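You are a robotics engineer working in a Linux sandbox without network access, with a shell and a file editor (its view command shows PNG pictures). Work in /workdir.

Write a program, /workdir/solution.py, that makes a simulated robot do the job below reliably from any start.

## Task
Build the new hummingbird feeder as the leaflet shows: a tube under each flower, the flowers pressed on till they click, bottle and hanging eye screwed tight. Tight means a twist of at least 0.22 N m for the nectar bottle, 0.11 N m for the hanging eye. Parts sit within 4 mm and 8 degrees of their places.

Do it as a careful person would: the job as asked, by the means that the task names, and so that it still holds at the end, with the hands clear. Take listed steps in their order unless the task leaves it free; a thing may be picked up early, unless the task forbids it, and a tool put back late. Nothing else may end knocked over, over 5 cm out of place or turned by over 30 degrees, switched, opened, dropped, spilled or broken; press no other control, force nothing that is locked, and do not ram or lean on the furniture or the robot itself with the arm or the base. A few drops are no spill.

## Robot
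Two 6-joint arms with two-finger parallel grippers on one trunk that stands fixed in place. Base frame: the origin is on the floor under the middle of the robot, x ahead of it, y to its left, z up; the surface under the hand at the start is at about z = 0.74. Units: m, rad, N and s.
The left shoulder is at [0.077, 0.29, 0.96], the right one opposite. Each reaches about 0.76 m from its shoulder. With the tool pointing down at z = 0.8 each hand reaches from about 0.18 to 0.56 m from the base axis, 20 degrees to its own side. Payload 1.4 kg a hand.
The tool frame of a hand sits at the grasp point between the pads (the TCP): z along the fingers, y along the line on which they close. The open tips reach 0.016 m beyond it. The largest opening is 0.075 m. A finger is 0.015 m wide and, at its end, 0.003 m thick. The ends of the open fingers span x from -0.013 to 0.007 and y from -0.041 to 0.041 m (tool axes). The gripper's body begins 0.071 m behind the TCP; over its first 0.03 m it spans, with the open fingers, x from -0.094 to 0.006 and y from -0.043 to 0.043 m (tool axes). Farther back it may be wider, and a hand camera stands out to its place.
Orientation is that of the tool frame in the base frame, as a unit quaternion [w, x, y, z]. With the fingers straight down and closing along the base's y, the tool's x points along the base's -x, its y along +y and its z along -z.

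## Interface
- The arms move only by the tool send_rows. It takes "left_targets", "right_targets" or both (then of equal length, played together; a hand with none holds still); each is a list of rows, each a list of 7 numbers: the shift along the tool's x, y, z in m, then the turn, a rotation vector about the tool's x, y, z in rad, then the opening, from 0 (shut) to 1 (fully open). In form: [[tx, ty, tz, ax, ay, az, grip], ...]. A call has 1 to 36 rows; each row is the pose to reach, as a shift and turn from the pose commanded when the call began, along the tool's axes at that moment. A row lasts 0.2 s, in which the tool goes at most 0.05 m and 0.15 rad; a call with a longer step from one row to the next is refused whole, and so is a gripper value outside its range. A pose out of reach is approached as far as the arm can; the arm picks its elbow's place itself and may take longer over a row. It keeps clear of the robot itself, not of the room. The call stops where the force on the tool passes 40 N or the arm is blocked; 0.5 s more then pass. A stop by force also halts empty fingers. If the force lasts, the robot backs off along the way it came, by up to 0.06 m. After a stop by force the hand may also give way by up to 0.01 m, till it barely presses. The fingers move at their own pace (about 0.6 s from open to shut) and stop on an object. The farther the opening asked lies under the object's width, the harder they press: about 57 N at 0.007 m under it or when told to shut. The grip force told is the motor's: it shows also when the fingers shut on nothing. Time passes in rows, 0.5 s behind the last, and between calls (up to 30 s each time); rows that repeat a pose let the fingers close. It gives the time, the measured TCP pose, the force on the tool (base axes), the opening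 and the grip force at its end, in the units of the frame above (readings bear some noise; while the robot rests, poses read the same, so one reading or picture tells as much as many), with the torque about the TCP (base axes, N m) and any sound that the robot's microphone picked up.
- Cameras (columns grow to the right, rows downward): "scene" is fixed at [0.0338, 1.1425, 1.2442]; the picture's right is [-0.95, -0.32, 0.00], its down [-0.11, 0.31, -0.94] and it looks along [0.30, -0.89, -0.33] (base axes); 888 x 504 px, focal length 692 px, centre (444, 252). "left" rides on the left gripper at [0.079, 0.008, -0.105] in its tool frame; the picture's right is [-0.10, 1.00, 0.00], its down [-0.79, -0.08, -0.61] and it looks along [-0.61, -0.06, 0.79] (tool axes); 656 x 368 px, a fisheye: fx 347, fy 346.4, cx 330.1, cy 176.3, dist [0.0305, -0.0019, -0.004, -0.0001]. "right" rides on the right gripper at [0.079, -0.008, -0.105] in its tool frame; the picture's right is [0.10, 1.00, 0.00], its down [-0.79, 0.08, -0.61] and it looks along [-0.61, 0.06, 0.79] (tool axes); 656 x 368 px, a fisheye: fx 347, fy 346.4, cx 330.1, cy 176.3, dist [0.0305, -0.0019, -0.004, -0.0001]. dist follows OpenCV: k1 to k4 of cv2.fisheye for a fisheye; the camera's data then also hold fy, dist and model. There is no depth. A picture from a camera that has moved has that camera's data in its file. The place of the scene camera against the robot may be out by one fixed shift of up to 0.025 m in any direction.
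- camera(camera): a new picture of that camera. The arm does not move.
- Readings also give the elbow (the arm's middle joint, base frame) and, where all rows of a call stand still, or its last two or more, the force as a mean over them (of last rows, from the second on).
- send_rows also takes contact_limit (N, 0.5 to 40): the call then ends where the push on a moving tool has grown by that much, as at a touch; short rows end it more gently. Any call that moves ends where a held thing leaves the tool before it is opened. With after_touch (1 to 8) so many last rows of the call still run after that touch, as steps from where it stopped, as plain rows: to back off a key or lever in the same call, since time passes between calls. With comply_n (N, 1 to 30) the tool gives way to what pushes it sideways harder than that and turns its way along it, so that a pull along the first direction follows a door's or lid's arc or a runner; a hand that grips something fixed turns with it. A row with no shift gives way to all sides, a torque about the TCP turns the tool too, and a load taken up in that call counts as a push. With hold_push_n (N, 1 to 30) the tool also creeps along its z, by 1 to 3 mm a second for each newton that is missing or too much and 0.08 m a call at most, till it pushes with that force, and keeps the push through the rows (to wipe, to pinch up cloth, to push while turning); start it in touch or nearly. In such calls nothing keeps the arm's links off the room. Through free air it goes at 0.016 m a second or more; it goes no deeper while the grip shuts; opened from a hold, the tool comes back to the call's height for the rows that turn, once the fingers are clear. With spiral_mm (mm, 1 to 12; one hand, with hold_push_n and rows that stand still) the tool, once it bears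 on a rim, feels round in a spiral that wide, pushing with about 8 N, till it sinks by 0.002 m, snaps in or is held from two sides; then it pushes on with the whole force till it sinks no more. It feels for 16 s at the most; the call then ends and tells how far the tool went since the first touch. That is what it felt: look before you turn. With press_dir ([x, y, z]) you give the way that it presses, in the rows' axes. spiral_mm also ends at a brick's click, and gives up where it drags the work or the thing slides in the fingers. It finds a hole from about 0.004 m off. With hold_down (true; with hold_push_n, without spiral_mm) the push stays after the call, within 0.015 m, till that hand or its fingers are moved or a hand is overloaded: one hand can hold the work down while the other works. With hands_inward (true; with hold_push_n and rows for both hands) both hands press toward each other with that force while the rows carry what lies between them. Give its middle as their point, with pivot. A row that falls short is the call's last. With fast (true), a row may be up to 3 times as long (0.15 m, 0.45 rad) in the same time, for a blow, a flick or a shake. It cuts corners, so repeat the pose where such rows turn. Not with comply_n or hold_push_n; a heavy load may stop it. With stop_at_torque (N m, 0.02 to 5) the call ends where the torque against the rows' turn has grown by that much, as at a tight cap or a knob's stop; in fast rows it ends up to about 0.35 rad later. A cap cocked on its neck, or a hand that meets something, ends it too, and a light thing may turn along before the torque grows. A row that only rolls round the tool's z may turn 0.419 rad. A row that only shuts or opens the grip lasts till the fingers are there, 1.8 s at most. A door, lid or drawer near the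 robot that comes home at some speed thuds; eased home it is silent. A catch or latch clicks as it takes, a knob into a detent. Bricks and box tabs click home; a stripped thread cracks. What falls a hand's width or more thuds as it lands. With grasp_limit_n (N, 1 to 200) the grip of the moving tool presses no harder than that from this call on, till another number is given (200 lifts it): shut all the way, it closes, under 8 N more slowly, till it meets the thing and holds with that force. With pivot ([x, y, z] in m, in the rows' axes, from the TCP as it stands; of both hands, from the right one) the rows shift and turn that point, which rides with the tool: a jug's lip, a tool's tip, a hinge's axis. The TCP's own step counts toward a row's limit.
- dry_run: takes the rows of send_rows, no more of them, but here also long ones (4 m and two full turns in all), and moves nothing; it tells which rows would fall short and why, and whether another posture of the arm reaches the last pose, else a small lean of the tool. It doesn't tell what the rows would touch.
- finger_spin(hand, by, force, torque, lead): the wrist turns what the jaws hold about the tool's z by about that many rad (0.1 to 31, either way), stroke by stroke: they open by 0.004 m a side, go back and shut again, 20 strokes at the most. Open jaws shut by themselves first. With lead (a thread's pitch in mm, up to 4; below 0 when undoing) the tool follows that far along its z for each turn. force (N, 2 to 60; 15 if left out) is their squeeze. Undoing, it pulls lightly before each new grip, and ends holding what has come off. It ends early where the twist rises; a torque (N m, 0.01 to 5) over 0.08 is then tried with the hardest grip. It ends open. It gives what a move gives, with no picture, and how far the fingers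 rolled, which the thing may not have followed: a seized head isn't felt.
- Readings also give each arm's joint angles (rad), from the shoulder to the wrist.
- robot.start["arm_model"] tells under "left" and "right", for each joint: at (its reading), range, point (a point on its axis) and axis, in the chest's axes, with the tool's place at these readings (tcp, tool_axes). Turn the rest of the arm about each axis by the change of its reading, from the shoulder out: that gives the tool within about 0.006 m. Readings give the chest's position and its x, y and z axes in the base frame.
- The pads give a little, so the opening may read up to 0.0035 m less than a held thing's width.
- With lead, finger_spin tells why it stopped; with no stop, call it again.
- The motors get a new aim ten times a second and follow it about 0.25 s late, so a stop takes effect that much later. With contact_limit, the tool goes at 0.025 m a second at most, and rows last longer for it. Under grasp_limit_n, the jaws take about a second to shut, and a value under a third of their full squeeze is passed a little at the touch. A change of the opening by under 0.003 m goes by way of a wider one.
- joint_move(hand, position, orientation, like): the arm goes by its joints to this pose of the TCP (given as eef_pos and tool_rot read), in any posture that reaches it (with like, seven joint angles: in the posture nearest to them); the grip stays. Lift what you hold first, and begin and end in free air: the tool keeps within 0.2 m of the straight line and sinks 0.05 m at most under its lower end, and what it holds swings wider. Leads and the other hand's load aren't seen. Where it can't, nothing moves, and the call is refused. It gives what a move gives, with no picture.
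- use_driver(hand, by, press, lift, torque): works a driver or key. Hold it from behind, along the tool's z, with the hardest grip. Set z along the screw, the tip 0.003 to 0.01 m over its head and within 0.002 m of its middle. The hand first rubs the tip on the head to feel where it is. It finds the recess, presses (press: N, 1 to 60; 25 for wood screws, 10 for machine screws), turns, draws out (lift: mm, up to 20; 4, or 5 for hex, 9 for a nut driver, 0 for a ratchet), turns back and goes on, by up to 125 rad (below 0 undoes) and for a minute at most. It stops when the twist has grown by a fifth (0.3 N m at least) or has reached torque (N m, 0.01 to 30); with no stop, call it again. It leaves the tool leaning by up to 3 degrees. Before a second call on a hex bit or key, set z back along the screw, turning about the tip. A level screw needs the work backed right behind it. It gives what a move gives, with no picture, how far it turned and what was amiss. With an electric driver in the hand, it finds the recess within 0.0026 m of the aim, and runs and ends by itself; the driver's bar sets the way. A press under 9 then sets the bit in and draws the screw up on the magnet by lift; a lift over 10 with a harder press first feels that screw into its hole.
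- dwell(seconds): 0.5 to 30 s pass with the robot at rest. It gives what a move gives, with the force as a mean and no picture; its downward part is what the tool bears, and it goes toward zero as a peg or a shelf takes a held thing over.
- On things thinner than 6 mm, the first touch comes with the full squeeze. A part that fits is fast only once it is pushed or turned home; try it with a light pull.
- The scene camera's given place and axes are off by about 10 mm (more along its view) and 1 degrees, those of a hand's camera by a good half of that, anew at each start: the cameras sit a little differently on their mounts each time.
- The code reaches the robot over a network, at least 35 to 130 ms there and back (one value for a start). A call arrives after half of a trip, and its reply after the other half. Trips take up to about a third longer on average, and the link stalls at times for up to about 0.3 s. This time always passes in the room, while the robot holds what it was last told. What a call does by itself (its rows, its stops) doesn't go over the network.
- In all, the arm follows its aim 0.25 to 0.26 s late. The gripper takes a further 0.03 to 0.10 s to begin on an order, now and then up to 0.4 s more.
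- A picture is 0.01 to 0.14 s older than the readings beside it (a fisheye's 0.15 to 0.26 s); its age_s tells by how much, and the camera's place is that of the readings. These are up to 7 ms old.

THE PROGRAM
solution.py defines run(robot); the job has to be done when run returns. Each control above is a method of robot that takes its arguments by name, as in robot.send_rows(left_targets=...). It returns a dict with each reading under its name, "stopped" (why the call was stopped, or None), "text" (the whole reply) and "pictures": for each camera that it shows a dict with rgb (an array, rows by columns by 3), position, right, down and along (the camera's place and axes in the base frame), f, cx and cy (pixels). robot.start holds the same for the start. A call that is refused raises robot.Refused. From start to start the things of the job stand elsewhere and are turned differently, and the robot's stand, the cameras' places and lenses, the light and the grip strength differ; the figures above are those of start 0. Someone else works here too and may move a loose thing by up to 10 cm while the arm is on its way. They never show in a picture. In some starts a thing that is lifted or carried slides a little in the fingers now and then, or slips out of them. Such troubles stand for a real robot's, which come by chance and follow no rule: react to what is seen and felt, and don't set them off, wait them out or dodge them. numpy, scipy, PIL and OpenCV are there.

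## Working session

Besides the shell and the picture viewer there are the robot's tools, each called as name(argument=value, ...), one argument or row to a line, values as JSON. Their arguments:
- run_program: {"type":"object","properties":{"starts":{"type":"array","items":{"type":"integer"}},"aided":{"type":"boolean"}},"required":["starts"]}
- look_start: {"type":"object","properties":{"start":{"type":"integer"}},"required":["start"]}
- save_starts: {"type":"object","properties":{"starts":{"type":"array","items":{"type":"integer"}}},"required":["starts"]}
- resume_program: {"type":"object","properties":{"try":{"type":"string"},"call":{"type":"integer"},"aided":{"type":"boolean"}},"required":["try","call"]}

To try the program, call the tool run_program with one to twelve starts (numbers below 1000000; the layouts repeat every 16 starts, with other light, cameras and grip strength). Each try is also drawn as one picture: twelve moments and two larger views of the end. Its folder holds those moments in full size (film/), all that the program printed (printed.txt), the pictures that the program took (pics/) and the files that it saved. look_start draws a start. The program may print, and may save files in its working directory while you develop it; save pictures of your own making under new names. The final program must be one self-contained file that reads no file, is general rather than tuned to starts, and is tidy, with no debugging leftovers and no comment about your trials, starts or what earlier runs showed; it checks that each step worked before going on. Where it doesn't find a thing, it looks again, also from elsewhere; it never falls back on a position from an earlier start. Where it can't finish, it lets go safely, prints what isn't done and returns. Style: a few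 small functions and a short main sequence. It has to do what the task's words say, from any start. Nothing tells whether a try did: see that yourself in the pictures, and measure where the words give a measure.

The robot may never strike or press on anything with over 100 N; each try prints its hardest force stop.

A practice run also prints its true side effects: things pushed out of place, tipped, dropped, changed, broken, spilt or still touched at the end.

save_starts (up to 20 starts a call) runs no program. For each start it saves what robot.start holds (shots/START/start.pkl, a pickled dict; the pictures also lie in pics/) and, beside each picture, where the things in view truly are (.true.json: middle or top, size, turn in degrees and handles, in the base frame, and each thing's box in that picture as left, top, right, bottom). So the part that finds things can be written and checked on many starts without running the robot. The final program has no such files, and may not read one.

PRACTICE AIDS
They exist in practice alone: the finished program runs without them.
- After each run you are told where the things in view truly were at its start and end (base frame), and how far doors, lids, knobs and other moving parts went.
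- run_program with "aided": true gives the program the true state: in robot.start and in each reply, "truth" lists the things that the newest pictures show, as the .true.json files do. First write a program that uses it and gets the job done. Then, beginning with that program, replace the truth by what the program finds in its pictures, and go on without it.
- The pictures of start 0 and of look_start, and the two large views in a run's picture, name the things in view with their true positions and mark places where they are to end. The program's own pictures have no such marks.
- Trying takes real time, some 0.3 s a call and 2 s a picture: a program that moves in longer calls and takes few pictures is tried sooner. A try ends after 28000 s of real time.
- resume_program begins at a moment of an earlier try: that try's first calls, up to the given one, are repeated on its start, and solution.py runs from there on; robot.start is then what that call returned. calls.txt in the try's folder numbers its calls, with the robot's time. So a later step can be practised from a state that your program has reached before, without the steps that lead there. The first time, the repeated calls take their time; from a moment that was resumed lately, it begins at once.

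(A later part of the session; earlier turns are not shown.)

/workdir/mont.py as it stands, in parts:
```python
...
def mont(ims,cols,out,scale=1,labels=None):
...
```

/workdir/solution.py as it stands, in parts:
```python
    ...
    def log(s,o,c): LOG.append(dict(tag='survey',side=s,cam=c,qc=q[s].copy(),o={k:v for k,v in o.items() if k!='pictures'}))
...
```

```bash
cd /workdir; cat src/kin.py src/cam0.py src/vis.py src/shapes0.py
```

```text
import numpy as np
from scipy.spatial.transform import Rotation

DOWN = np.diag([-1.0, 1.0, -1.0])
FOOT = {'left': np.array([0.06, 0.3, 0.96]), 'right': np.array([0.06, -0.3, 0.96])}
UPPER, FORE, FORE_BEND = 0.264, np.hypot(0.245, 0.06), np.arctan2(0.06, 0.245)
WRIST_TO_TCP = np.array([0.044, 0.0, 0.1663])
FLANGE = np.array([[0.0, 0, 1], [0, 1, 0], [-1, 0, 0]])
Q_LOW = np.array([-2.58, -1.536, 0.035, -1.536, -1.536, -2.059])
Q_HIGH = np.array([2.58, 2.059, 3.054, 1.536, 1.536, 2.059])
def rot(v): return Rotation.from_rotvec(v).as_matrix()
def rotvec(R): return Rotation.from_matrix(R).as_rotvec()
def rx(a): return rot([a,0,0])
def ry(a): return rot([0,a,0])
def rz(a): return rot([0,0,a])
def q2R(q): return Rotation.from_quat([q[1],q[2],q[3],q[0]]).as_matrix()
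def fk(side,q,full=False):
    p=FOOT[side].copy();R=np.eye(3);P=[];A=[]
    for ax,a,link in (((0,0,1),q[0],(0.02,0,0)),((0,1,0),q[1],(0,0,UPPER)),((0,1,0),q[2]-np.pi/2,(0.245,0,0.06)),((0,1,0),q[3],(0.074,0,0)),((0,0,-1),q[4],(0,0,0)),((1,0,0),q[5],FLANGE@WRIST_TO_TCP)):
        P.append(p);A.append(R@ax)
        R=R@rot(np.array(ax)*a);p=p+R@link
    if full: return p,R@FLANGE,np.vstack([np.cross(A,p-np.array(P)).T,np.array(A).T])
    return p,R@FLANGE
def ik(side,p,R,margin=0.0):
    w=np.asarray(p)-R@WRIST_TO_TCP-FOOT[side]
    q1=np.arctan2(w[1],w[0]);M=rz(-q1)@R@FLANGE.T
    q5=-np.arcsin(np.clip(M[1,0],-1,1));phi=np.arctan2(-M[2,0],M[0,0]);q6=np.arctan2(-M[1,2],M[1,1])
    x=np.hypot(w[0],w[1])-0.02-0.074*np.cos(phi);z=w[2]+0.074*np.sin(phi)
    c=(x*x+z*z-UPPER**2-FORE**2)/(2*UPPER*FORE)
    if abs(c)>1: return None
    e=np.arccos(c);q2=np.arctan2(x,z)-np.arctan2(FORE*np.sin(e),UPPER+FORE*c);q3=e+FORE_BEND
    q=np.array([q1,q2,q3,phi-q2-q3+np.pi/2,q5,q6])
    if (q<Q_LOW+margin).any() or (q>Q_HIGH-margin).any(): return None
    return q
def readq(o,side):
    q=np.array(o[side+'_joint angles'],float)[[0,1,3,4,5,6]];q[4]-=np.pi/2
    if side=='left': q[[0,4,5]]*=-1
    return q
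def fused(o,side):
    q=readq(o,side);p,R,J=fk(side,q,True)
    r=np.r_[np.array(o[side+'_eef_pos'])-p,rotvec(q2R(o[side+'_tool_rot'])@R.T)]
    w=np.array([1/0.00007]*3+[1/0.0008]*3)
    return q+np.linalg.lstsq(np.vstack([J*w[:,None],np.eye(6)/0.0005]),np.r_[r*w,np.zeros(6)],rcond=None)[0]
import numpy as np,cv2
K=np.array([[347.,0,330.1],[0,346.4,176.3],[0,0,1]]);D=np.array([0.0305,-0.0019,-0.004,-0.0001])
def rays(uv):
    m=(np.atleast_2d(uv)-K[:2,2])/[K[0,0],K[1,1]];d=np.maximum(np.linalg.norm(m,axis=1),1e-9);t=d.copy()
    for _ in range(8): t=d/(1+D[0]*t**2+D[1]*t**4+D[2]*t**6+D[3]*t**8)
    return np.c_[m*(np.sin(t)/d)[:,None],np.cos(t)]
def proj(P):
    P=np.atleast_2d(P);r=np.maximum(np.hypot(P[:,0],P[:,1]),1e-9);t=np.arctan2(r,P[:,2]);d=t*(1+D[0]*t**2+D[1]*t**4+D[2]*t**6+D[3]*t**8)
    return P[:,:2]*(d/r)[:,None]*[K[0,0],K[1,1]]+K[:2,2]
def onplane(c,uv,z):
    d=rays(uv)@np.array([c['right'],c['down'],c['along']]);return c['position']+d*((z-c['position'][2])/d[:,2:])
import numpy as np,cv2
from kin import *
from cam0 import rays,proj
TABLE,WHITE,RED,YELLOW,GREEN,BLACK,BLUE,BRASS,WOOD,HAND,GLASS,STEEL,SHADE=range(13)
def pose(p=(0,0,0),R=None):
    T=np.eye(4);T[:3,3]=p
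    if R is not None:T[:3,:3]=R
    return T
def apply(T,P): return P@T[:3,:3].T+T[:3,3]
inv=np.linalg.inv
def unit(v): return v/np.maximum(np.linalg.norm(v,axis=-1,keepdims=True),1e-12)
def arc(r,a0=0,a1=2*np.pi,n=32):
    a=np.linspace(a0,a1,n,endpoint=abs(a1-a0)<6.28);return np.c_[np.cos(a),np.sin(a)]*np.reshape(r,(-1,1))
def loft(colour,levels,T=np.eye(4)):
    return np.broadcast_to(colour,len(levels)-1),apply(T,np.array([np.c_[xy,np.full(len(xy),z)] for xy,z in levels]))
def lathe(colour,profile,T=np.eye(4),n=32): return loft(colour,[(arc(r,n=n),z) for r,z in profile],T)
def rect(x0,x1,y0,y1): return np.array([[x0,y0],[x1,y0],[x1,y1],[x0,y1]],float)
def slab(colour,outline,z0,z1,T=np.eye(4),hole=None):
    mid=outline*0+outline.mean(0) if hole is None else hole
    return loft(colour,[(mid,z0),(outline,z0),(outline,z1),(mid,z1)]+([] if hole is None else [(mid,z0),(outline,z0)]),T)
class Mesh:
    def __init__(s,pieces):
        V,Q,C,E=[],[],[],[];nv=nq=0
        for colour,rings in pieces:
            k,n=rings.shape[:2];a=nv+np.arange(k*n).reshape(k,n);b=np.roll(a,-1,1);f=nq+np.arange((k-1)*n).reshape(k-1,n)
            V.append(rings.reshape(-1,3));Q.append(np.stack([a[:-1],b[:-1],b[1:],a[1:]],-1).reshape(-1,4));C.append(np.repeat(colour,n))
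            E+=[np.stack([a[1:-1],b[1:-1],f[:-1],f[1:]],-1).reshape(-1,4),np.stack([a[:-1],a[1:],np.roll(f,1,1),f],-1).reshape(-1,4)]
            nv+=k*n;nq+=(k-1)*n
        s.V,s.Q,s.C,s.E=np.vstack(V)/1000,np.vstack(Q),np.concatenate(C),np.vstack(E)
    def front(s,V):
        q=V[s.Q];return (np.cross(q[:,2]-q[:,0],q[:,3]-q[:,1])*q.mean(1)).sum(1)<-1e-15
    def cast(s,V,d):
        depth,colour=np.full(len(d),np.inf),np.zeros(len(d),int)
        axis=unit(V.mean(0));near=np.flatnonzero(d@axis>=(unit(V)@axis).min())
        f=s.front(V);a,b,c=V[np.vstack([s.Q[f][:,[0,1,2]],s.Q[f][:,[0,2,3]]])].transpose(1,0,2)
        det=(a*np.cross(b,c)).sum(1);ok=det<-1e-15
        if len(near) and ok.any():
            w=[d[near].astype('f')@(np.cross(u,v)[ok]/det[ok,None]).astype('f').T for u,v in ((b,c),(c,a),(a,b))]
            close=(w[0]+w[1]+w[2])*(np.minimum(np.minimum(w[0],w[1]),w[2])>=-1e-3)
            depth[near]=1/np.maximum(close.max(1),1e-9);colour[near]=np.tile(s.C[f],2)[ok][close.argmax(1)]
        return depth,colour
    def outline(s,V,step,inner=False):
        q=s.V[s.Q];N=unit(np.cross(q[:,2]-q[:,0],q[:,3]-q[:,1]))
        f=s.front(V);i,j,g,h=s.E.T;e=s.E[(f[g]!=f[h])|(f[g]&((s.C[g]!=s.C[h])|(inner&((N[g]*N[h]).sum(1)<0.5))))]
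        end=np.r_[0,np.cumsum(np.minimum(np.linalg.norm(proj(V[e[:,0]])-proj(V[e[:,1]]),axis=1),300))]
        at=np.interp(np.arange(step/2,end[-1],step),end,np.arange(len(end)));e=e[at.astype(int)]
        return e[:,0],e[:,1],(at%1)[:,None]
def cast(scene,d):
    hits=np.array([m.cast(V,d) for m,V in scene]);k=hits[:,0].argmin(0);depth,colour=hits[k,:,np.arange(len(d))].T
    return np.where(depth<9,k,-1),depth,np.where(depth<9,colour,TABLE).astype(int)
def edges(scene,step=3,inner=False):
    """visible outline samples: body, i, j, t, uv, outward normal, inner colour, outer colour"""
    S=[]
    for k,(m,V) in enumerate(scene):
        i,j,t=m.outline(V,step,inner);P=V[i]*(1-t)+V[j]*t;S.append((np.full(len(i),k),i,j,t,P,unit(V[j]-V[i])))
    k,i,j,t,P,D=map(np.concatenate,zip(*S));uv=proj(P);n=unit(proj(P+D*1e-5)-uv)[:,::-1]*[1,-1]
    ok=((uv>4)&(uv<[651,363])).all(1);k,i,j,t,P,uv,n=(a[ok] for a in (k,i,j,t,P,uv,n))
    b,dep,col=(a.reshape(4,-1) for a in cast(scene,rays(np.vstack([uv+n*s for s in (-1.8,-.3,.3,1.8)]))))
    own=(b[1:3]==k)&(abs(dep[1:3]-np.linalg.norm(P,axis=1))<0.006)
    flip=own[1]&(~own[0]);n[flip]*=-1;col[:,flip]=col[::-1,flip]
    ok=own.any(0)&(col[0]==col[1])&(col[2]==col[3])&((col[1]!=col[2])|inner)&(dep[1:3].min(0)>np.linalg.norm(P,axis=1)-0.006)
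    return tuple(a[ok] for a in (k,i,j,t,uv,n,col[0],col[3]))
def strip(img,uv,n,s):
    p=(uv[:,None]+n[:,None]*s[...,None]).astype('f');return cv2.remap(img,p[...,0],p[...,1],cv2.INTER_LINEAR,borderMode=cv2.BORDER_REPLICATE)
def refine(rgb,uv,n,off):
    s=np.arange(-2.5,2.6,0.5)
    for _ in range(2):
        c=strip(rgb,uv,n,off[:,None]+s);way=unit(c[:,-3:].mean(1)-c[:,:3].mean(1))
        g=np.maximum((np.diff(c,axis=1)*way[:,None]).sum(2),0)**2+1e-9;off=off+g@(s[1:]-0.25)/g.sum(1)
    return off,np.linalg.norm(c[:,-2]-c[:,1],axis=1)
from vis import *
P0=dict(
finger=dict(xf=6.,z0=16.,z1=8.,z2=-10.,z3=-45.,z4=-60.,o0=3.,o1=5.5,o2=9.,o3=24.,o4=24.5,b0=-3.,b1=-13.,b2=-30.,b3=-70.,i0=0.,i1=0.,i2=0.3,i3=1.),
tube=dict(rs=4.2,rh=7.,zh=20.,top=32.,c=0.6,cs=1.,ch=0.5,rb=2.),
ring=dict(ro=17.3,ri=10.,h=7.,c=0.6),
moat=dict(r0=22.,r1=26.,h=23.,ri=23.,ro=6.5,rb=4.,ht=26.),
flower=dict(rs=11.,zp=14.,zt=18.,d=9.5,rp=6.3,rc=4.,zc=19.3,c=1.),
perch=dict(r=4.,l=28.,t=2.5,w=6.5,z=38.,c=0.6),
cover=dict(r=72.,t=4.,rt=80.,wt=9.,rh=19.,h=22.,ri=9.,d=50.,ro=4.5),
basin=dict(r0=60.,r1=73.,z1=15.,r2=78.,z2=30.,z3=35.,a1=112.,aw=11.,za0=0.,za=22.,s0=99.,s1=106.,sw=7.,gap=0.16,rp=9.,zp=65.,rl=78.,ri=73.,rw=66.),
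bottle=dict(rc=15.,zc=13.,rn=14.,rb=27.,z1=32.,z2=92.,rt=20.,z3=100.,rd=19.,z4=103.,rr=3.,z5=140.),
eye=dict(rb=7.,zb=12.,R=10.,r=2.5,zr=25.,c=1.,rn=3.,zn=15.),
)
FIVE=[pose(R=rz(k*2*np.pi/5)) for k in range(5)]
def pieces(kind,p):
    g=type('P',(),p)
    if kind in('finger','finger2'):
        lv=[(g.z4,-90,2,g.o4),(g.z3,g.b3,g.i3,g.o3),(g.z2,g.b2,g.i2,g.o2),(g.z1,g.b1,g.i1,g.o1),(g.z0,g.b0,g.i0,g.o0)]
        lv=[(np.array([[b,i],[g.xf,i],[g.xf,o],[b,i+1.]]),z) for z,b,i,o in lv]
        if kind=='finger2': lv=[(a[::-1]*[1,-1],z) for a,z in lv]
        return [loft(HAND,[(lv[0][0]*0+lv[0][0].mean(0),lv[0][1])]+lv+[(lv[-1][0]*0+lv[-1][0].mean(0),lv[-1][1])])]
    if kind=='tube': return [lathe([WHITE]*8+[SHADE],[(0,0),(g.rs-g.cs,0),(g.rs,g.cs),(g.rs,g.zh),(g.rh-g.ch,g.zh),(g.rh,g.zh+g.ch),(g.rh,g.top-g.c),(g.rh-g.c,g.top),(g.rb,g.top),(0,g.top)])]
    if kind=='ring': return [lathe(BLACK,[(14,0),(g.ro-g.c,0),(g.ro,g.c),(g.ro,g.h-g.c),(g.ro-g.c,g.h),(g.ri,g.h),(g.ri,0),(14,0)])]
    if kind=='moat': return [lathe(BLUE,[(0,0),(g.r0,0),(g.r1,g.h),(g.ri,g.h),(19,3),(g.ro,3),(g.ro,g.ht),(g.rb,g.ht),(g.rb,1),(0,1)])]
    if kind=='flower':
        a=(np.arange(60)*np.pi/30+np.pi/5)%(2*np.pi/5)-np.pi/5;f=lambda rp:arc(g.d*np.cos(a)+np.sqrt(np.maximum(rp**2-(g.d*np.sin(a))**2,.5)),n=60);o=f(g.rp)
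        return [slab(YELLOW,arc(g.rs),0,g.zp),loft(YELLOW,[(o*0,g.zp),(o,g.zp),(o,g.zt-g.c),(o-unit(o)*g.c,g.zt),(o*0,g.zt)]),slab(RED,arc(g.rc,n=16),g.zt,g.zc)]
    if kind=='perch': return [slab(GREEN,rect(-g.t,g.t,-g.w,g.w),0,g.z),lathe(GREEN,[(0,-g.l),(g.r-g.c,-g.l),(g.r,g.c-g.l),(g.r,g.l-g.c),(g.r-g.c,g.l),(0,g.l)],pose([0,0,g.z],rx(np.pi/2)),n=20)]
    if kind=='cover':
        a=np.arcsin(g.wt/g.r);e=np.pi/5;side=np.linspace(15,g.r,7)[1:-1,None]*[np.cos(e),-np.sin(e)]
        o=np.vstack([arc(15,e,-e,4),side,arc(g.r,-e,-a,7),[[g.rt,-g.wt],[g.rt,0],[g.rt,g.wt]],arc(g.r,a,e,7),side[::-1]*[1,-1]])
        h=np.unwrap(np.arctan2(o[:,1],o[:,0]-g.d));h=np.sort(h);h=np.c_[np.cos(h),np.sin(h)]*g.ro+[g.d,0]
        return [slab(RED,o,0,g.t,T,h) for T in FIVE]+[slab(RED,arc(g.rh),0,g.h,hole=arc(g.ri))]
    if kind=='basin':
        out=[lathe(WHITE,[(0,0),(g.r0,0),(g.r1,g.z1),(g.r2,g.z2),(g.rw,g.z2),(55,5),(0,5)],n=60),slab(WHITE,arc(g.rp,n=20),0,g.zp)]
        for T in FIVE:
            out.append(slab([WHITE]*3+[SHADE,WHITE],rect(60,g.a1,-g.aw,g.aw),g.za0,g.za,T,rect(g.s0,g.s1,-g.sw,g.sw)))
            out.append(slab(SHADE,rect(g.s0-1,g.s1+1,-g.sw-1,g.sw+1),g.za0+1,g.za0+2,T))
            out.append(slab(WHITE,np.vstack([arc(g.rl,g.gap,2*np.pi/5-g.gap,9),arc(g.ri,2*np.pi/5-g.gap,g.gap,9)]),g.z2,g.z3,T))
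        return out
    if kind=='bottle': return [lathe([RED]*3+[GLASS]*4+[RED]*2+[STEEL]*2,[(0,0),(g.rc,0),(g.rc,g.zc),(g.rn,g.zc),(g.rb,g.z1),(g.rb,g.z2),(g.rt,g.z3),(g.rd,g.z3),(g.rd,g.z4),(g.rr,g.z4),(g.rr,g.z5),(0,g.z5)])]
    if kind=='eye':
        a=np.linspace(0,2*np.pi,13)
        return [lathe(BRASS,[(0,0),(g.rb,0),(g.rb,g.zb),(g.rn,g.zn),(0,g.zn)]),lathe(BRASS,list(zip(g.R+g.r*np.sin(a),-g.r*np.cos(a))),pose([0,0,g.zr],ry(np.pi/2)))]
MOUNT={s:pose([0.0795,0.008*k,-0.1055],ry(-0.6566)@np.eye(3)) for s,k in (('left',1),('right',-1))}
for s,k in (('left',1),('right',-1)):
    MOUNT[s][:3,:3]=rz(0.098*k)@ry(-0.6585)@rz(np.pi/2)
```

```bash
cd /workdir; cat fitlib.py fit1.py fitfinger.py mont.py; head -40 top.log
```

```text
import sys;sys.path.insert(0,'src')
from shapes0 import *
from cam0 import onplane
from mont import *
import pickle,json,os
from scipy.optimize import least_squares
np.set_printoptions(precision=2,suppress=True,linewidth=200)
PAR=pickle.load(open('par.pkl','rb')) if os.path.exists('par.pkl') else {}
PAR={k:{n:PAR.get(k,{}).get(n,v) for n,v in p.items()} for k,p in P0.items()}
PAR['finger'],FX=pickle.load(open('finger.pkl','rb'));PAR['finger2']=PAR['finger']
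def classes(rgb):
    f=cv2.GaussianBlur(rgb,(0,0),0.6);h,s,v=cv2.cvtColor(f,cv2.COLOR_RGB2HSV).transpose(2,0,1).astype(int)
    m=np.zeros(rgb.shape[:2]+(13,),'f');r,g,b=f.transpose(2,0,1).astype(int)
    m[...,TABLE]=(h>90)&(h<120)&(s>35)&(s<125)&(v>60);m[...,WHITE]=(s<35)&(v>95);m[...,RED]=((h<8)|(h>170))&(s>100)
    m[...,YELLOW]=(h>18)&(h<35)&(s>110);m[...,GREEN]=(h>38)&(h<80)&(s>50);m[...,BLACK]=(v<100)&(b-r<14)&(r-b<20);m[...,BLUE]=(h>98)&(h<120)&(s>=125)
    m[...,BRASS]=(h>18)&(h<35)&(s>110);m[...,HAND]=m[...,BLACK];m[...,GLASS]=(s<45)&(v>140);m[...,STEEL]=s<35;m[...,SHADE]=(v<140)&(s<60);m[...,WOOD]=(h>8)&(h<=18)&(s>60)
    return m
def measure(pic,uv,n,ci,co,rng):
    s=np.arange(-rng-3,rng+3.1,0.5);sc=np.zeros((len(uv),len(s)))
    for c in set(ci)|set(co):
        for cc,sg in ((ci,1),(co,-1)):
            m=cc==c
            if m.any(): sc[m]+=sg*(0.5 if sg<0 else 1)*strip(np.ascontiguousarray(pic['cls'][...,c]).astype('f'),uv[m],n[m],np.tile(s,(m.sum(),1)))
    ker=np.r_[np.ones(6),0,-np.ones(6)]/6;q=np.lib.stride_tricks.sliding_window_view(sc,13,1)@ker-abs(s[6:-6])*0.02
    same=ci==co
    if same.any():
        c=strip(pic['rgb'].astype('f'),uv[same],n[same],np.tile(s,(same.sum(),1)));q[same]=np.linalg.norm(c[:,8:-4]-c[:,4:-8],axis=2)/30*(1-abs(s[6:-6])*0.08)
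    off,con=refine(pic['rgb'].astype('f'),uv,n,s[6:-6][q.argmax(1)]);return off,(q.max(1)>0.45)&(con>14)
def delta(x): return pose(x[:3],rot(x[3:6]))
def bundle(pics,bodies,fitkinds,rngs,camsd=(0.01,0.03),step=3,fixed=(),inner=False):
    # bodies: dict(kind,T,sd(6),only=set of pic idx or None); pics: dict(rgb,T(cam),hand(tool in cam),w)
    names=[(k,n) for k in fitkinds for n in PAR[k] if (k,n) not in fixed];nb=len(names)+1;nc=nb+6*len(bodies);N=nc+6*len(pics);X=np.zeros(N)
    sd=np.r_[[0.1 if n=='gap' else 1 if n in('c','cs','ch') else 3. for k,n in names],0.01,np.concatenate([b['sd'] for b in bodies]),np.tile(np.repeat(camsd,3),len(pics))]
    B0=[b['T'].copy() for b in bodies];C0=[p['T'].copy() for p in pics]
    for rng in rngs:
        M={k:Mesh(pieces(k,PAR[k])) for k in PAR};dV={(k,n):(Mesh(pieces(k,{**PAR[k],n:PAR[k][n]+0.01})).V-M[k].V) for k,n in names}
        H=np.diag(1/sd**2);G=-X/sd**2;res={}
        for a,p in enumerate(pics):
            Ti=inv(p['T']);use=[b for b in range(len(bodies)) if bodies[b].get('only') is None or p['id'] in bodies[b]['only']]
            scene=[(M[bodies[b]['kind']],apply(Ti@bodies[b]['T'],M[bodies[b]['kind']].V)) for b in use]
            keep=[x for x in range(len(use)) if unit(scene[x][1])[:,2].max()>0.45];use=[use[x] for x in keep];scene=[scene[x] for x in keep]
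            scene+=[(M[n],apply(p['hand'],M[n].V*[1,1.04,1]+[0,sg*(p['w']/2-.0005),0])) for n,sg in (('finger',1),('finger2',-1))]
            k,i,j,t,uv,n,ci,co=edges(scene,step,inner);m=(k<len(use))&(co!=HAND)&(uv[:,1]<270);k,i,j,t,uv,n,ci,co=(x[m] for x in (k,i,j,t,uv,n,ci,co))
            c0=uv-[330.1,176.3];uv2=uv+c0*X[nb-1]
            p['uv']=uv2;p['ok']=np.zeros(len(uv),bool)
            if not len(uv): continue
            off,ok=measure(p,uv2,n,ci,co,rng);p['ok']=ok;J=np.zeros((len(k),N));J[:,nb-1]=(c0*n).sum(1)
            for x,b in enumerate(use):
                m=k==x;kind=bodies[b]['kind'];T=bodies[b]['T']
                if not m.any(): continue
                at=lambda V:V[i[m]]*(1-t[m])+V[j[m]]*t[m];P=at(M[kind].V);d=lambda T,P:((proj(apply(T,P))-uv[m])*n[m]).sum(1)
                for c,key in enumerate(names):
                    if key[0]==kind: J[m,c]=d(Ti@T,P+at(dV[key]))/0.01
                for c in range(6):
                    e=delta(np.eye(6)[c]*1e-5);J[m,nb+6*b+c]=d(Ti@T@e,P)/1e-5;J[m,nc+6*a+c]=d(inv(e)@Ti@T,P)/1e-5
                res.setdefault(kind,[]).extend(off[m&ok])
            sg=max(0.5,rng/4);w=ok/(1+(off/sg)**2)/sg**2/2*np.where(ci==co,0.3,1);H+=J.T@(J*w[:,None]);G+=J.T@(off*w)
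        dx=np.linalg.solve(H,G);X+=dx
        for c,(k,n) in enumerate(names): PAR[k][n]+=dx[c]
        for b in range(len(bodies)): bodies[b]['T']=B0[b]@delta(X[nb+6*b:])
        for a,p in enumerate(pics): p['T']=C0[a]@delta(X[nc+6*a:])
    S=np.sqrt(np.diag(inv(H)))
    for a,p in enumerate(pics): p['sd']=S[nc+6*a:][:6]
    print('f',X[nb-1].round(4),{k:(len(v),float(np.median(np.abs(v)).round(2))) for k,v in res.items() if len(v)})
    for k in fitkinds: print(k,' '.join('%s=%.2f%s'%(n,PAR[k][n],'?' if S[c]>0.3 else '') for c,(kk,n) in enumerate(names) if kk==k))
def overlay(p,sc=2,centre=None,size=None):
    im=cv2.resize(p['rgb'][:,:,::-1],None,fx=sc,fy=sc,interpolation=cv2.INTER_CUBIC)
    for u,o in zip(p['uv'],p['ok']): cv2.circle(im,tuple(((u+.5)*sc-.5).round().astype(int)),1,(0,255,0) if o else (255,0,255),-1)
    if centre is not None:
        c=proj(apply(inv(p['T']),np.array([centre])))[0]*sc;im=cv2.getRectSubPix(im,(int(size[0]*sc),int(size[1]*sc)),tuple(map(float,c.round())))
    return im[::-1,::-1]
def loadpics(f,start,ids=None):
    L=pickle.load(open(f,'rb'));out=[]
    for a,l in enumerate(L):
        if ids is not None and a not in ids: continue
        s=l['side'];q=fused(l['o'],s);Mt=MOUNT[s]@delta(FX[start,s])
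        out.append(dict(id=a,tag=l['tag'],side=s,rgb=l['cam']['rgb'],cls=classes(l['cam']['rgb']).astype(np.uint8),q=q,qc=l['qc'],hand=inv(Mt),w=l['o'][s+'_width'],T=pose(*fk(s,q))@Mt))
    return out
def coarse(pics,bodies):
    col=dict(tube=WHITE,ring=BLACK,moat=BLUE,cover=RED,basin=WHITE,flower=YELLOW,perch=GREEN)
    pts=[(col[b['kind']],apply(b['T'],Mesh(pieces(b['kind'],PAR[b['kind']])).V[::23])) for b in bodies if b['kind'] in col]
    for p in pics:
        blk=p['cls'][...,BLACK];nn,lab,st,_=cv2.connectedComponentsWithStats(blk);p['dt']={}
        for c in set(col.values()):
            m=p['cls'][...,c] if c!=BLACK else blk*(st[lab,4]<4000);p['dt'][c]=cv2.distanceTransform(1-cv2.morphologyEx(m.astype(np.uint8),cv2.MORPH_OPEN,np.ones((3,3))),cv2.DIST_L2,5)
    def f(x,p):
        T=inv(pose(*fk(p['side'],p['q']+x))@inv(p['hand']));r=[]
        for c,P in pts:
            uv=proj(apply(T,P)).astype('f');u0=proj(apply(inv(p['T']),P));ok=((u0>30)&(u0<[626,260])).all(1)
            r.append(cv2.remap(p['dt'][c],uv[:,:1],uv[:,1:],cv2.INTER_LINEAR,borderMode=cv2.BORDER_REPLICATE)[:,0]*ok)
        return np.concatenate(r)
    x=least_squares(lambda x:np.concatenate([f(x-1,p) for p in pics]+[(x-1)*100]),np.ones(6),loss='cauchy',f_scale=6,diff_step=2e-3).x-1;print('offsets',x*1000)
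    for p in pics:
        y=least_squares(lambda y:np.r_[f(x+y-1,p),np.repeat(y-1,10)*300],np.ones(6),loss='cauchy',f_scale=4,diff_step=2e-3).x-1
        p['T']=pose(*fk(p['side'],p['q']+x+y))@inv(p['hand'])
FLAT=lambda xy,yaw=0.1:np.array([xy,xy,1e-6,1e-6,1e-6,yaw])
def truth(start,kinds):
    out=[]
    for t in json.load(open(f'shots/{start}/pics/000_scene.true.json'))['things']:
        k=t['name'].split()[-1]
        if k in kinds: out.append(dict(kind=k,T=pose(t['centre'][:2]+[t['foot_top_z'][0]],rz(np.radians(t['yaw']))),sd=FLAT(0.01 if k in('basin','cover') else 0.002 if k=='flower' else 0.0003,0.1 if k in('basin','cover','flower','perch') else 1e-6)))
    return out
from fitlib import *
pics=loadpics('runs/005_start8/log.pkl',8,[0]+list(range(5,24))+list(range(25,32)))
p2=loadpics('runs/005_start8/log.pkl',8,[32,37,38,39,40,41,42,43,44,45,46,47,48,57,58,59,60])
bodies=truth(8,('basin','cover','tube','ring','moat','perch','flower'))
for b in bodies:
    if b['kind']=='perch': b['only']=set(range(43));b['sd']=FLAT(0.0003,0.01)
bodies[1]['T']=bodies[1]['T']@pose([0,-0.004,0],rz(np.pi/2))
bodies[0]['T']=pose([0.355,0.036,0.74],rz(np.radians(-81+180-16)))@pose([-0.005,0,0])
coarse(pics,bodies);coarse(p2[:7]+p2[-4:],bodies);pics+=p2[:7]+p2[-4:]
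bodies=[b for b in bodies if b['kind']!='flower']
bundle(pics,bodies,[],(14,12,10,8))
K=['tube','ring','moat','cover','basin','perch']
bundle(pics,bodies,K,(10,8,6,4,3,3))
bundle(pics,bodies,K,(5,4,4,3,3,2,2),inner=True)
pickle.dump((pics,bodies,PAR),open('f1.pkl','wb'))
P={p['id']:p for p in pics};B={b['kind']:b['T'][:3,3]+[0,0,.015] for b in bodies}
mont([overlay(P[i],2.2,B[k],(280,200)) for i,k in((5,'basin'),(7,'basin'),(9,'cover'))]+[overlay(P[i],4.4,B[k],(140,100)) for i,k in((28,'moat'),(18,'tube'),(42,'perch'))],3,'v/m.png')
for p in pics:
    T=p['T']@p['hand'];pp,R,J=fk(p['side'],p['q'],True);e=np.r_[T[:3,3]-pp,rotvec(T[:3,:3]@R.T)]
    if p['id']%2: print(p['id'],(e[:3]*1000).round(1),np.degrees(e[3:]).round(1),(np.linalg.solve(J,e)*1000).round(),((p['qc']-p['q'])*1000).round(),(p['sd'][[0,3]]*1000).round(1))
print([(b['kind'],b['T'][:2,3]*1000,np.degrees(rotvec(b['T'][:3,:3]))[2].round(1)) for b in bodies[:2]])
import sys;sys.path.insert(0,'src')
from shapes0 import *
from mont import *
import pickle,json
np.set_printoptions(precision=2,suppress=True,linewidth=200)
print(MOUNT['left'].round(3).tolist())
L=pickle.load(open('runs/005_start8/log.pkl','rb'))
pics=[]
for s in range(16):
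    d=pickle.load(open(f'shots/{s}/start.pkl','rb'))
    for side in FOOT: pics.append(((s,side),d['pictures'][side]['rgb'],d[side+'_width']))
pics+=[((8,l['side']),l['cam']['rgb'],l['o'][l['side']+'_width']) for l in L if l['tag']=='fingers' and 0.01<l['o'][l['side']+'_width']<0.07]*3
keys=sorted(set(p[0] for p in pics));X={k:np.zeros(6) for k in keys};par=dict(P0['finger']);names=[n for n in par if n not in('xf','z4')]
def cam(k,x): return inv(MOUNT[k[1]]@pose(x[:3],rot(x[3:])))
def verts(par,w): return [Mesh(pieces(n,par)).V+[0,sg*w/2,0] for n,sg in (('finger',1),('finger2',-1))]
for it,rng in enumerate((30,20,12,8,5,4,4,3,3)):
    M=[Mesh(pieces(n,par)) for n in ('finger','finger2')];N=len(names)+6*len(keys);H=np.zeros((N,N));G=np.zeros(N);res=[];ims=[]
    dV=[np.array(verts({**par,n:par[n]+0.01},0))-np.array(verts(par,0)) for n in names]
    for key,rgb,w in pics:
        V=np.array(verts(par,w));T=cam(key,X[key]);k,i,j,t,uv,n,ci,co=edges([(M[a],apply(T,V[a])) for a in (0,1)])
        P=V[k,i]*(1-t)+V[k,j]*t;f=rgb.astype('f');hsv=cv2.cvtColor(rgb,cv2.COLOR_RGB2HSV)
        dark=((hsv[...,2]<125)&(f.max(2)-f.min(2)<24)).astype('f');s=np.arange(-rng-3,rng+4.);c=strip(dark,uv,n,np.tile(s,(len(uv),1)))
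        sc=c[:,0:-6]+c[:,1:-5]+c[:,2:-4]-c[:,4:-2]-c[:,5:-1]-c[:,6:]-abs(s[3:-3])*0.01;off,con=refine(f,uv,n,s[3:-3][sc.argmax(1)])
        ok=(sc.max(1)>2)&(con>25)&(P[:,2]>-0.057)&((P[:,0]>0)|(P[:,2]>-0.012))
        J=np.zeros((len(P),N))
        for a in range(len(names)): J[:,a]=((proj(apply(T,P+dV[a][k,i]*(1-t)+dV[a][k,j]*t))-uv)*n).sum(1)/0.01
        b=len(names)+6*keys.index(key)
        for a in range(6): J[:,b+a]=((proj(apply(cam(key,X[key]+np.eye(6)[a]*1e-5),P))-uv)*n).sum(1)/1e-5
        wt=ok/(1+(off/(rng/4))**2)/max(1,rng/4)**2;H+=J.T@(J*wt[:,None]);G+=J.T@(off*wt);res+=list(off[ok])
        if len(ims)<4:
            im=cv2.resize(rgb[:,:,::-1],None,fx=2,fy=2)
            for u,o in zip(uv,ok): cv2.circle(im,tuple((u*2+.5).round().astype(int)),1,(0,255,0) if o else (0,0,255),-1)
            ims.append(im[200:,130:1250])
    for a,nm in enumerate(names): sd=0.3 if nm in('z0','i0') else 4;H[a,a]+=1/sd**2;G[a]+=(P0['finger'][nm]-par[nm])/sd**2
    for a,key in enumerate(keys):
        b=len(names)+6*a;w=1/np.array([.003]*3+[.007]*3)**2;H[b:b+6,b:b+6]+=np.diag(w);G[b:b+6]-=w*X[key]
    dx=np.linalg.solve(H,G)
    for a,nm in enumerate(names): par[nm]+=dx[a]
    for a,key in enumerate(keys): X[key]+=dx[len(names)+6*a:][:6]
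    print(rng,len(res),np.median(np.abs(res)).round(2))
print({k:round(float(v),2) for k,v in par.items()});A=np.array(list(X.values()))*1000;print(A.mean(0),A.std(0));print(X[8,'left']*1000,X[8,'right']*1000)
pickle.dump((par,X),open('finger.pkl','wb'));mont(ims,2,'v/m.png',0.8)
import sys,cv2,numpy as np,glob
def mont(ims,cols,out,scale=1,labels=None):
    ims=[cv2.resize(i,None,fx=scale,fy=scale,interpolation=cv2.INTER_CUBIC if scale>=1 else cv2.INTER_AREA) for i in ims]
    h=max(i.shape[0] for i in ims);w=max(i.shape[1] for i in ims)
    rows=(len(ims)+cols-1)//cols
    M=np.zeros((rows*h,cols*w,3),np.uint8)
    for k,i in enumerate(ims):
        if i.ndim==2:i=cv2.cvtColor(i,cv2.COLOR_GRAY2BGR)
        i=i.copy()
        if labels: cv2.putText(i,str(labels[k]),(3,14),0,0.5,(0,255,255),1)
        M[k//cols*h:k//cols*h+i.shape[0],k%cols*w:k%cols*w+i.shape[1]]=i
    cv2.imwrite(out,M)
if __name__=='__main__':
    d=sys.argv[1];cols=int(sys.argv[2]);scale=float(sys.argv[3])
    fs=[glob.glob(f'{d}/pics/{int(n):03d}_*.png')[0] for n in sys.argv[4:]]
    mont([cv2.imread(f) for f in fs],cols,'v/m.png',scale,[f.split('/')[-1] for f in fs])
%Cpu(s):  2.4 us,  4.8 sy,  0.0 ni, 90.5 id,  0.0 wa,  0.0 hi,  0.0 si,  2.4 st 
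MiB Mem :   3984.8 total,   3146.8 free,    360.7 used,    699.3 buff/cache     
MiB Swap:      0.0 total,      0.0 free,      0.0 used.   3624.1 avail Mem 

  PID USER      PR  NI    VIRT    RES    SHR S  %CPU  %MEM     TIME+ COMMAND
    1 root      10 -10   65580  13176  10052 S   4.9   0.3   0:06.47 process_a+
    2 root      20   0       0      0      0 S   0.0   0.0   0:00.00 kthreadd
    3 root      20   0       0      0      0 S   0.0   0.0   0:00.00 pool_work+
    4 root       0 -20       0      0      0 I   0.0   0.0   0:00.00 kworker/R+
    5 root       0 -20       0      0      0 I   0.0   0.0   0:00.00 kworker/R+
%Cpu(s):  2.4 us,  2.4 sy,  0.0 ni, 95.2 id,  0.0 wa,  0.0 hi,  0.0 si,  0.0 st 
MiB Mem :   3984.8 total,   3169.0 free,    338.5 used,    699.3 buff/cache     
MiB Swap:      0.0 total,      0.0 free,      0.0 used.   3646.3 avail Mem 

  PID USER      PR  NI    VIRT    RES    SHR S  %CPU  %MEM     TIME+ COMMAND
    1 root      10 -10   65580  13176  10052 S   0.0   0.3   0:06.48 process_a+
    2 root      20   0       0      0      0 S   0.0   0.0   0:00.00 kthreadd
    3 root      20   0       0      0      0 S   0.0   0.0   0:00.00 pool_work+
    4 root       0 -20       0      0      0 I   0.0   0.0   0:00.00 kworker/R+
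    5 root       0 -20       0      0      0 I   0.0   0.0   0:00.00 kworker/R+
%Cpu(s):  0.0 us,  0.0 sy,  0.0 ni,100.0 id,  0.0 wa,  0.0 hi,  0.0 si,  0.0 st 
MiB Mem :   3984.8 total,   3177.5 free,    330.0 used,    699.3 buff/cache     
MiB Swap:      0.0 total,      0.0 free,      0.0 used.   3654.8 avail Mem 

  PID USER      PR  NI    VIRT    RES    SHR S  %CPU  %MEM     TIME+ COMMAND
    1 root      10 -10   65064  12852  10052 S   0.0   0.3   0:06.49 process_a+
    2 root      20   0       0      0      0 S   0.0   0.0   0:00.00 kthreadd
    3 root      20   0       0      0      0 S   0.0   0.0   0:00.00 pool_work+
    4 root       0 -20       0      0      0 I   0.0   0.0   0:00.00 kworker/R+
    5 root       0 -20       0      0      0 I   0.0   0.0   0:00.00 kworker/R+
%Cpu(s):  2.4 us,  2.4 sy,  0.0 ni, 95.2 id,  0.0 wa,  0.0 hi,  0.0 si,  0.0 st 
MiB Mem :   3984.8 total,   3186.7 free,    320.8 used,    699.3 buff/cache     
MiB Swap:      0.0 total,      0.0 free,      0.0 used.   3664.0 avail Mem 

  PID USER      PR  NI    VIRT    RES    SHR S  %CPU  %MEM     TIME+ COMMAND
    1 root      10 -10   65060  12848  10052 S   0.0   0.3   0:06.50 process_a+
    2 root      20   0       0      0      0 S   0.0   0.0   0:00.00 kthreadd
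    3 root      20   0       0      0      0 S   0.0   0.0   0:00.00 pool_work+
    4 root       0 -20       0      0      0 I   0.0   0.0   0:00.00 kworker/R+
    5 root       0 -20       0      0      0 I   0.0   0.0   0:00.00 kworker/R+
```

```bash
cd /workdir; grep -c Cpu top.log; grep Cpu top.log | awk '{print $2}' | tr '\n' ' ' | head -c 900; echo; grep python top.log | sort -k6 -n -r | head -5; ls runs; ls runs/007_start18/pics | head -30; python3 mont.py runs/007_start18 3 0.75 1 2 3 4 5 6 7 8 9 10; python3 -c "
import pickle;print(pickle.load(open('par.pkl','rb')))" | sed 's/np.float64//g' | head -c 100
```

```text
40
2.4 2.4 0.0 2.4 0.0 2.3 0.0 0.0 0.0 0.0 0.0 0.0 9.8 0.0 2.4 2.4 0.0 2.4 0.0 0.0 2.4 2.4 2.4 0.0 0.0 0.0 0.0 0.0 48.8 4.9 0.0 0.0 0.0 0.0 2.3 0.0 0.0 2.4 0.0 0.0 
 1604 agent     20   0  256380  79768  34808 S   5.0   2.0   0:00.43 python3.13
 1529 agent     20   0  254260  77420  34660 S   5.0   1.9   0:00.48 python3.13
 1604 agent     20   0  249968  73136  34808 S  14.8   1.8   0:00.29 python3.13
 1585 agent     20   0   19080  15404   8784 S   5.0   0.4   0:00.14 python3.13
 1593 agent     20   0   18960  15320   8796 S   4.9   0.4   0:00.07 python3.13
002_start0
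003_start0
003_start1
004_start0
005_start8
006_start6
007_start18
007_start19
007_start20
007_start21
007_start22
007_start25
007_start26
007_start27
007_start29
007_start31
000_left.json
000_left.png
000_right.json
000_right.png
000_scene.json
000_scene.png
003_left.json
003_left.png
006_right.json
006_right.png
008_left.json
008_left.png
011_left.json
011_left.png
013_left.json
013_left.png
016_left.json
016_left.png
020_right.json
020_right.png
023_right.json
023_right.png
025_right.json
025_right.png
028_right.json
028_right.png
{'finger': {'xf': 6.0, 'z0': (15.585030694132213), 'z1': (1.9599028245410255), 'z2': (-11.3837440853Traceback (most recent call last):
  File "/workdir/mont.py", line 15, in <module>
    fs=[glob.glob(f'{d}/pics/{int(n):03d}_*.png')[0] for n in sys.argv[4:]]
        ~~~~~~~~~~~~~~~~~~~~~~~~~~~~~~~~~~~~~~~~~^^^
IndexError: list index out of range
```

View /workdir/v/m.png

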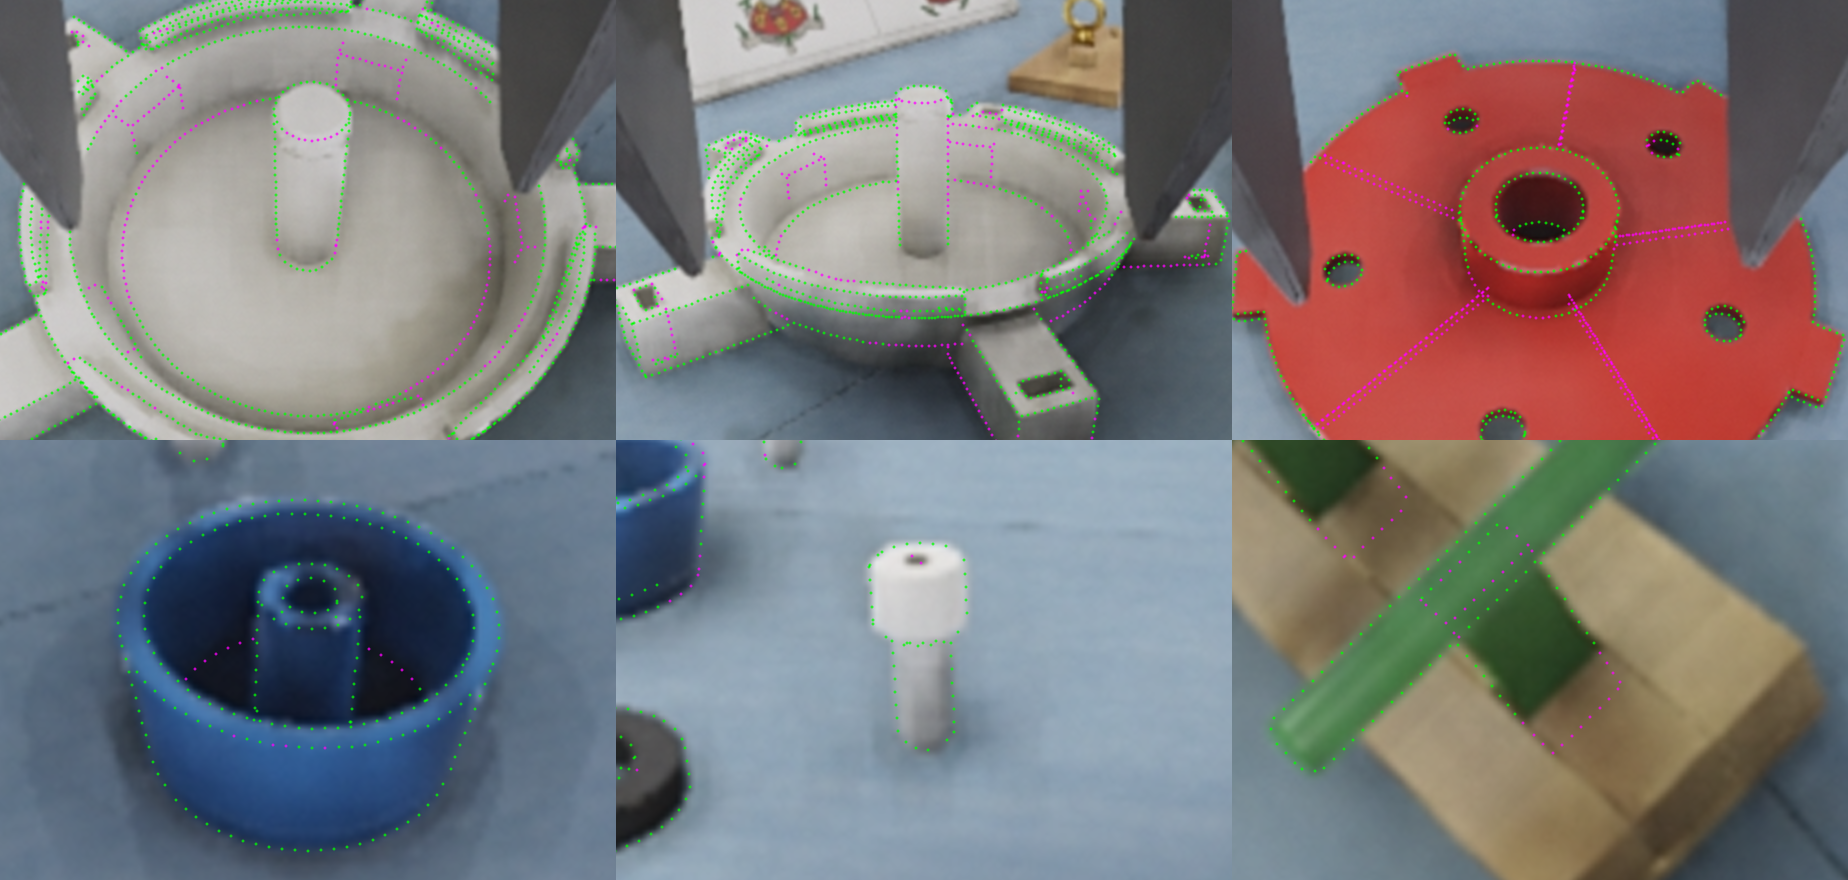

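```bash
cd /workdir; python3 -c "
import pickle,cv2
from mont import *
L=pickle.load(open('runs/007_start18/log.pkl','rb'))
mont([l['cam']['rgb'][:,:,::-1] for l in L],3,'v/m.png',0.9,[l['side']+str(i) for i,l in enumerate(L)])
"
```

```text
(no output)
```

View /workdir/v/m.png

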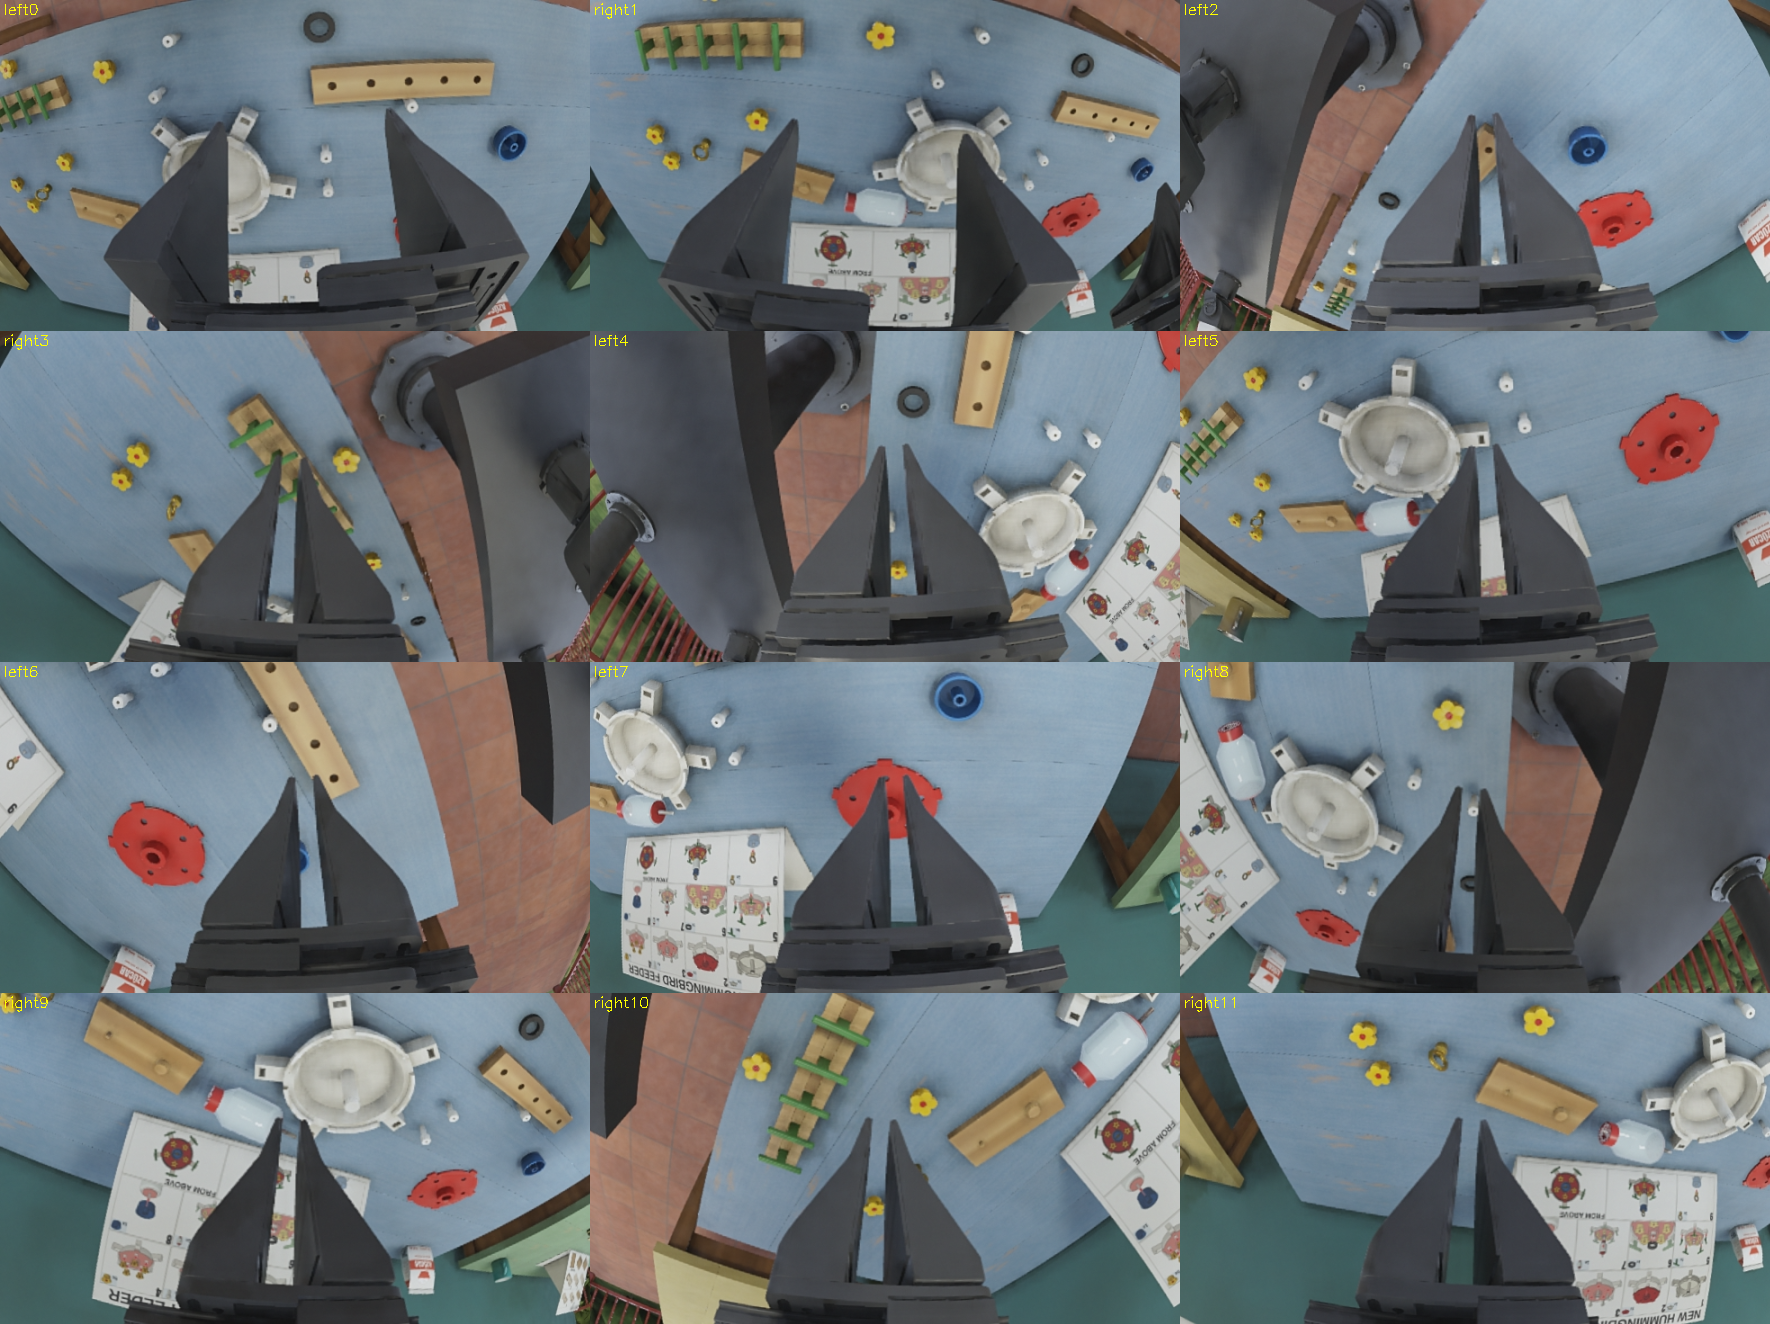

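```bash
cd /workdir; python3 -c "
import pickle,cv2
from mont import *
L=pickle.load(open('runs/005_start8/log.pkl','rb'))
ids=[43,44,45,46,47,48,49,50,51,52,53,54,55,56,57,58,59,60]
mont([L[i]['cam']['rgb'][:290,:,::-1] for i in ids],3,'v/m.png',0.9,[L[i]['tag']+str(i) for i in ids])
"
```

```text
(no output)
```

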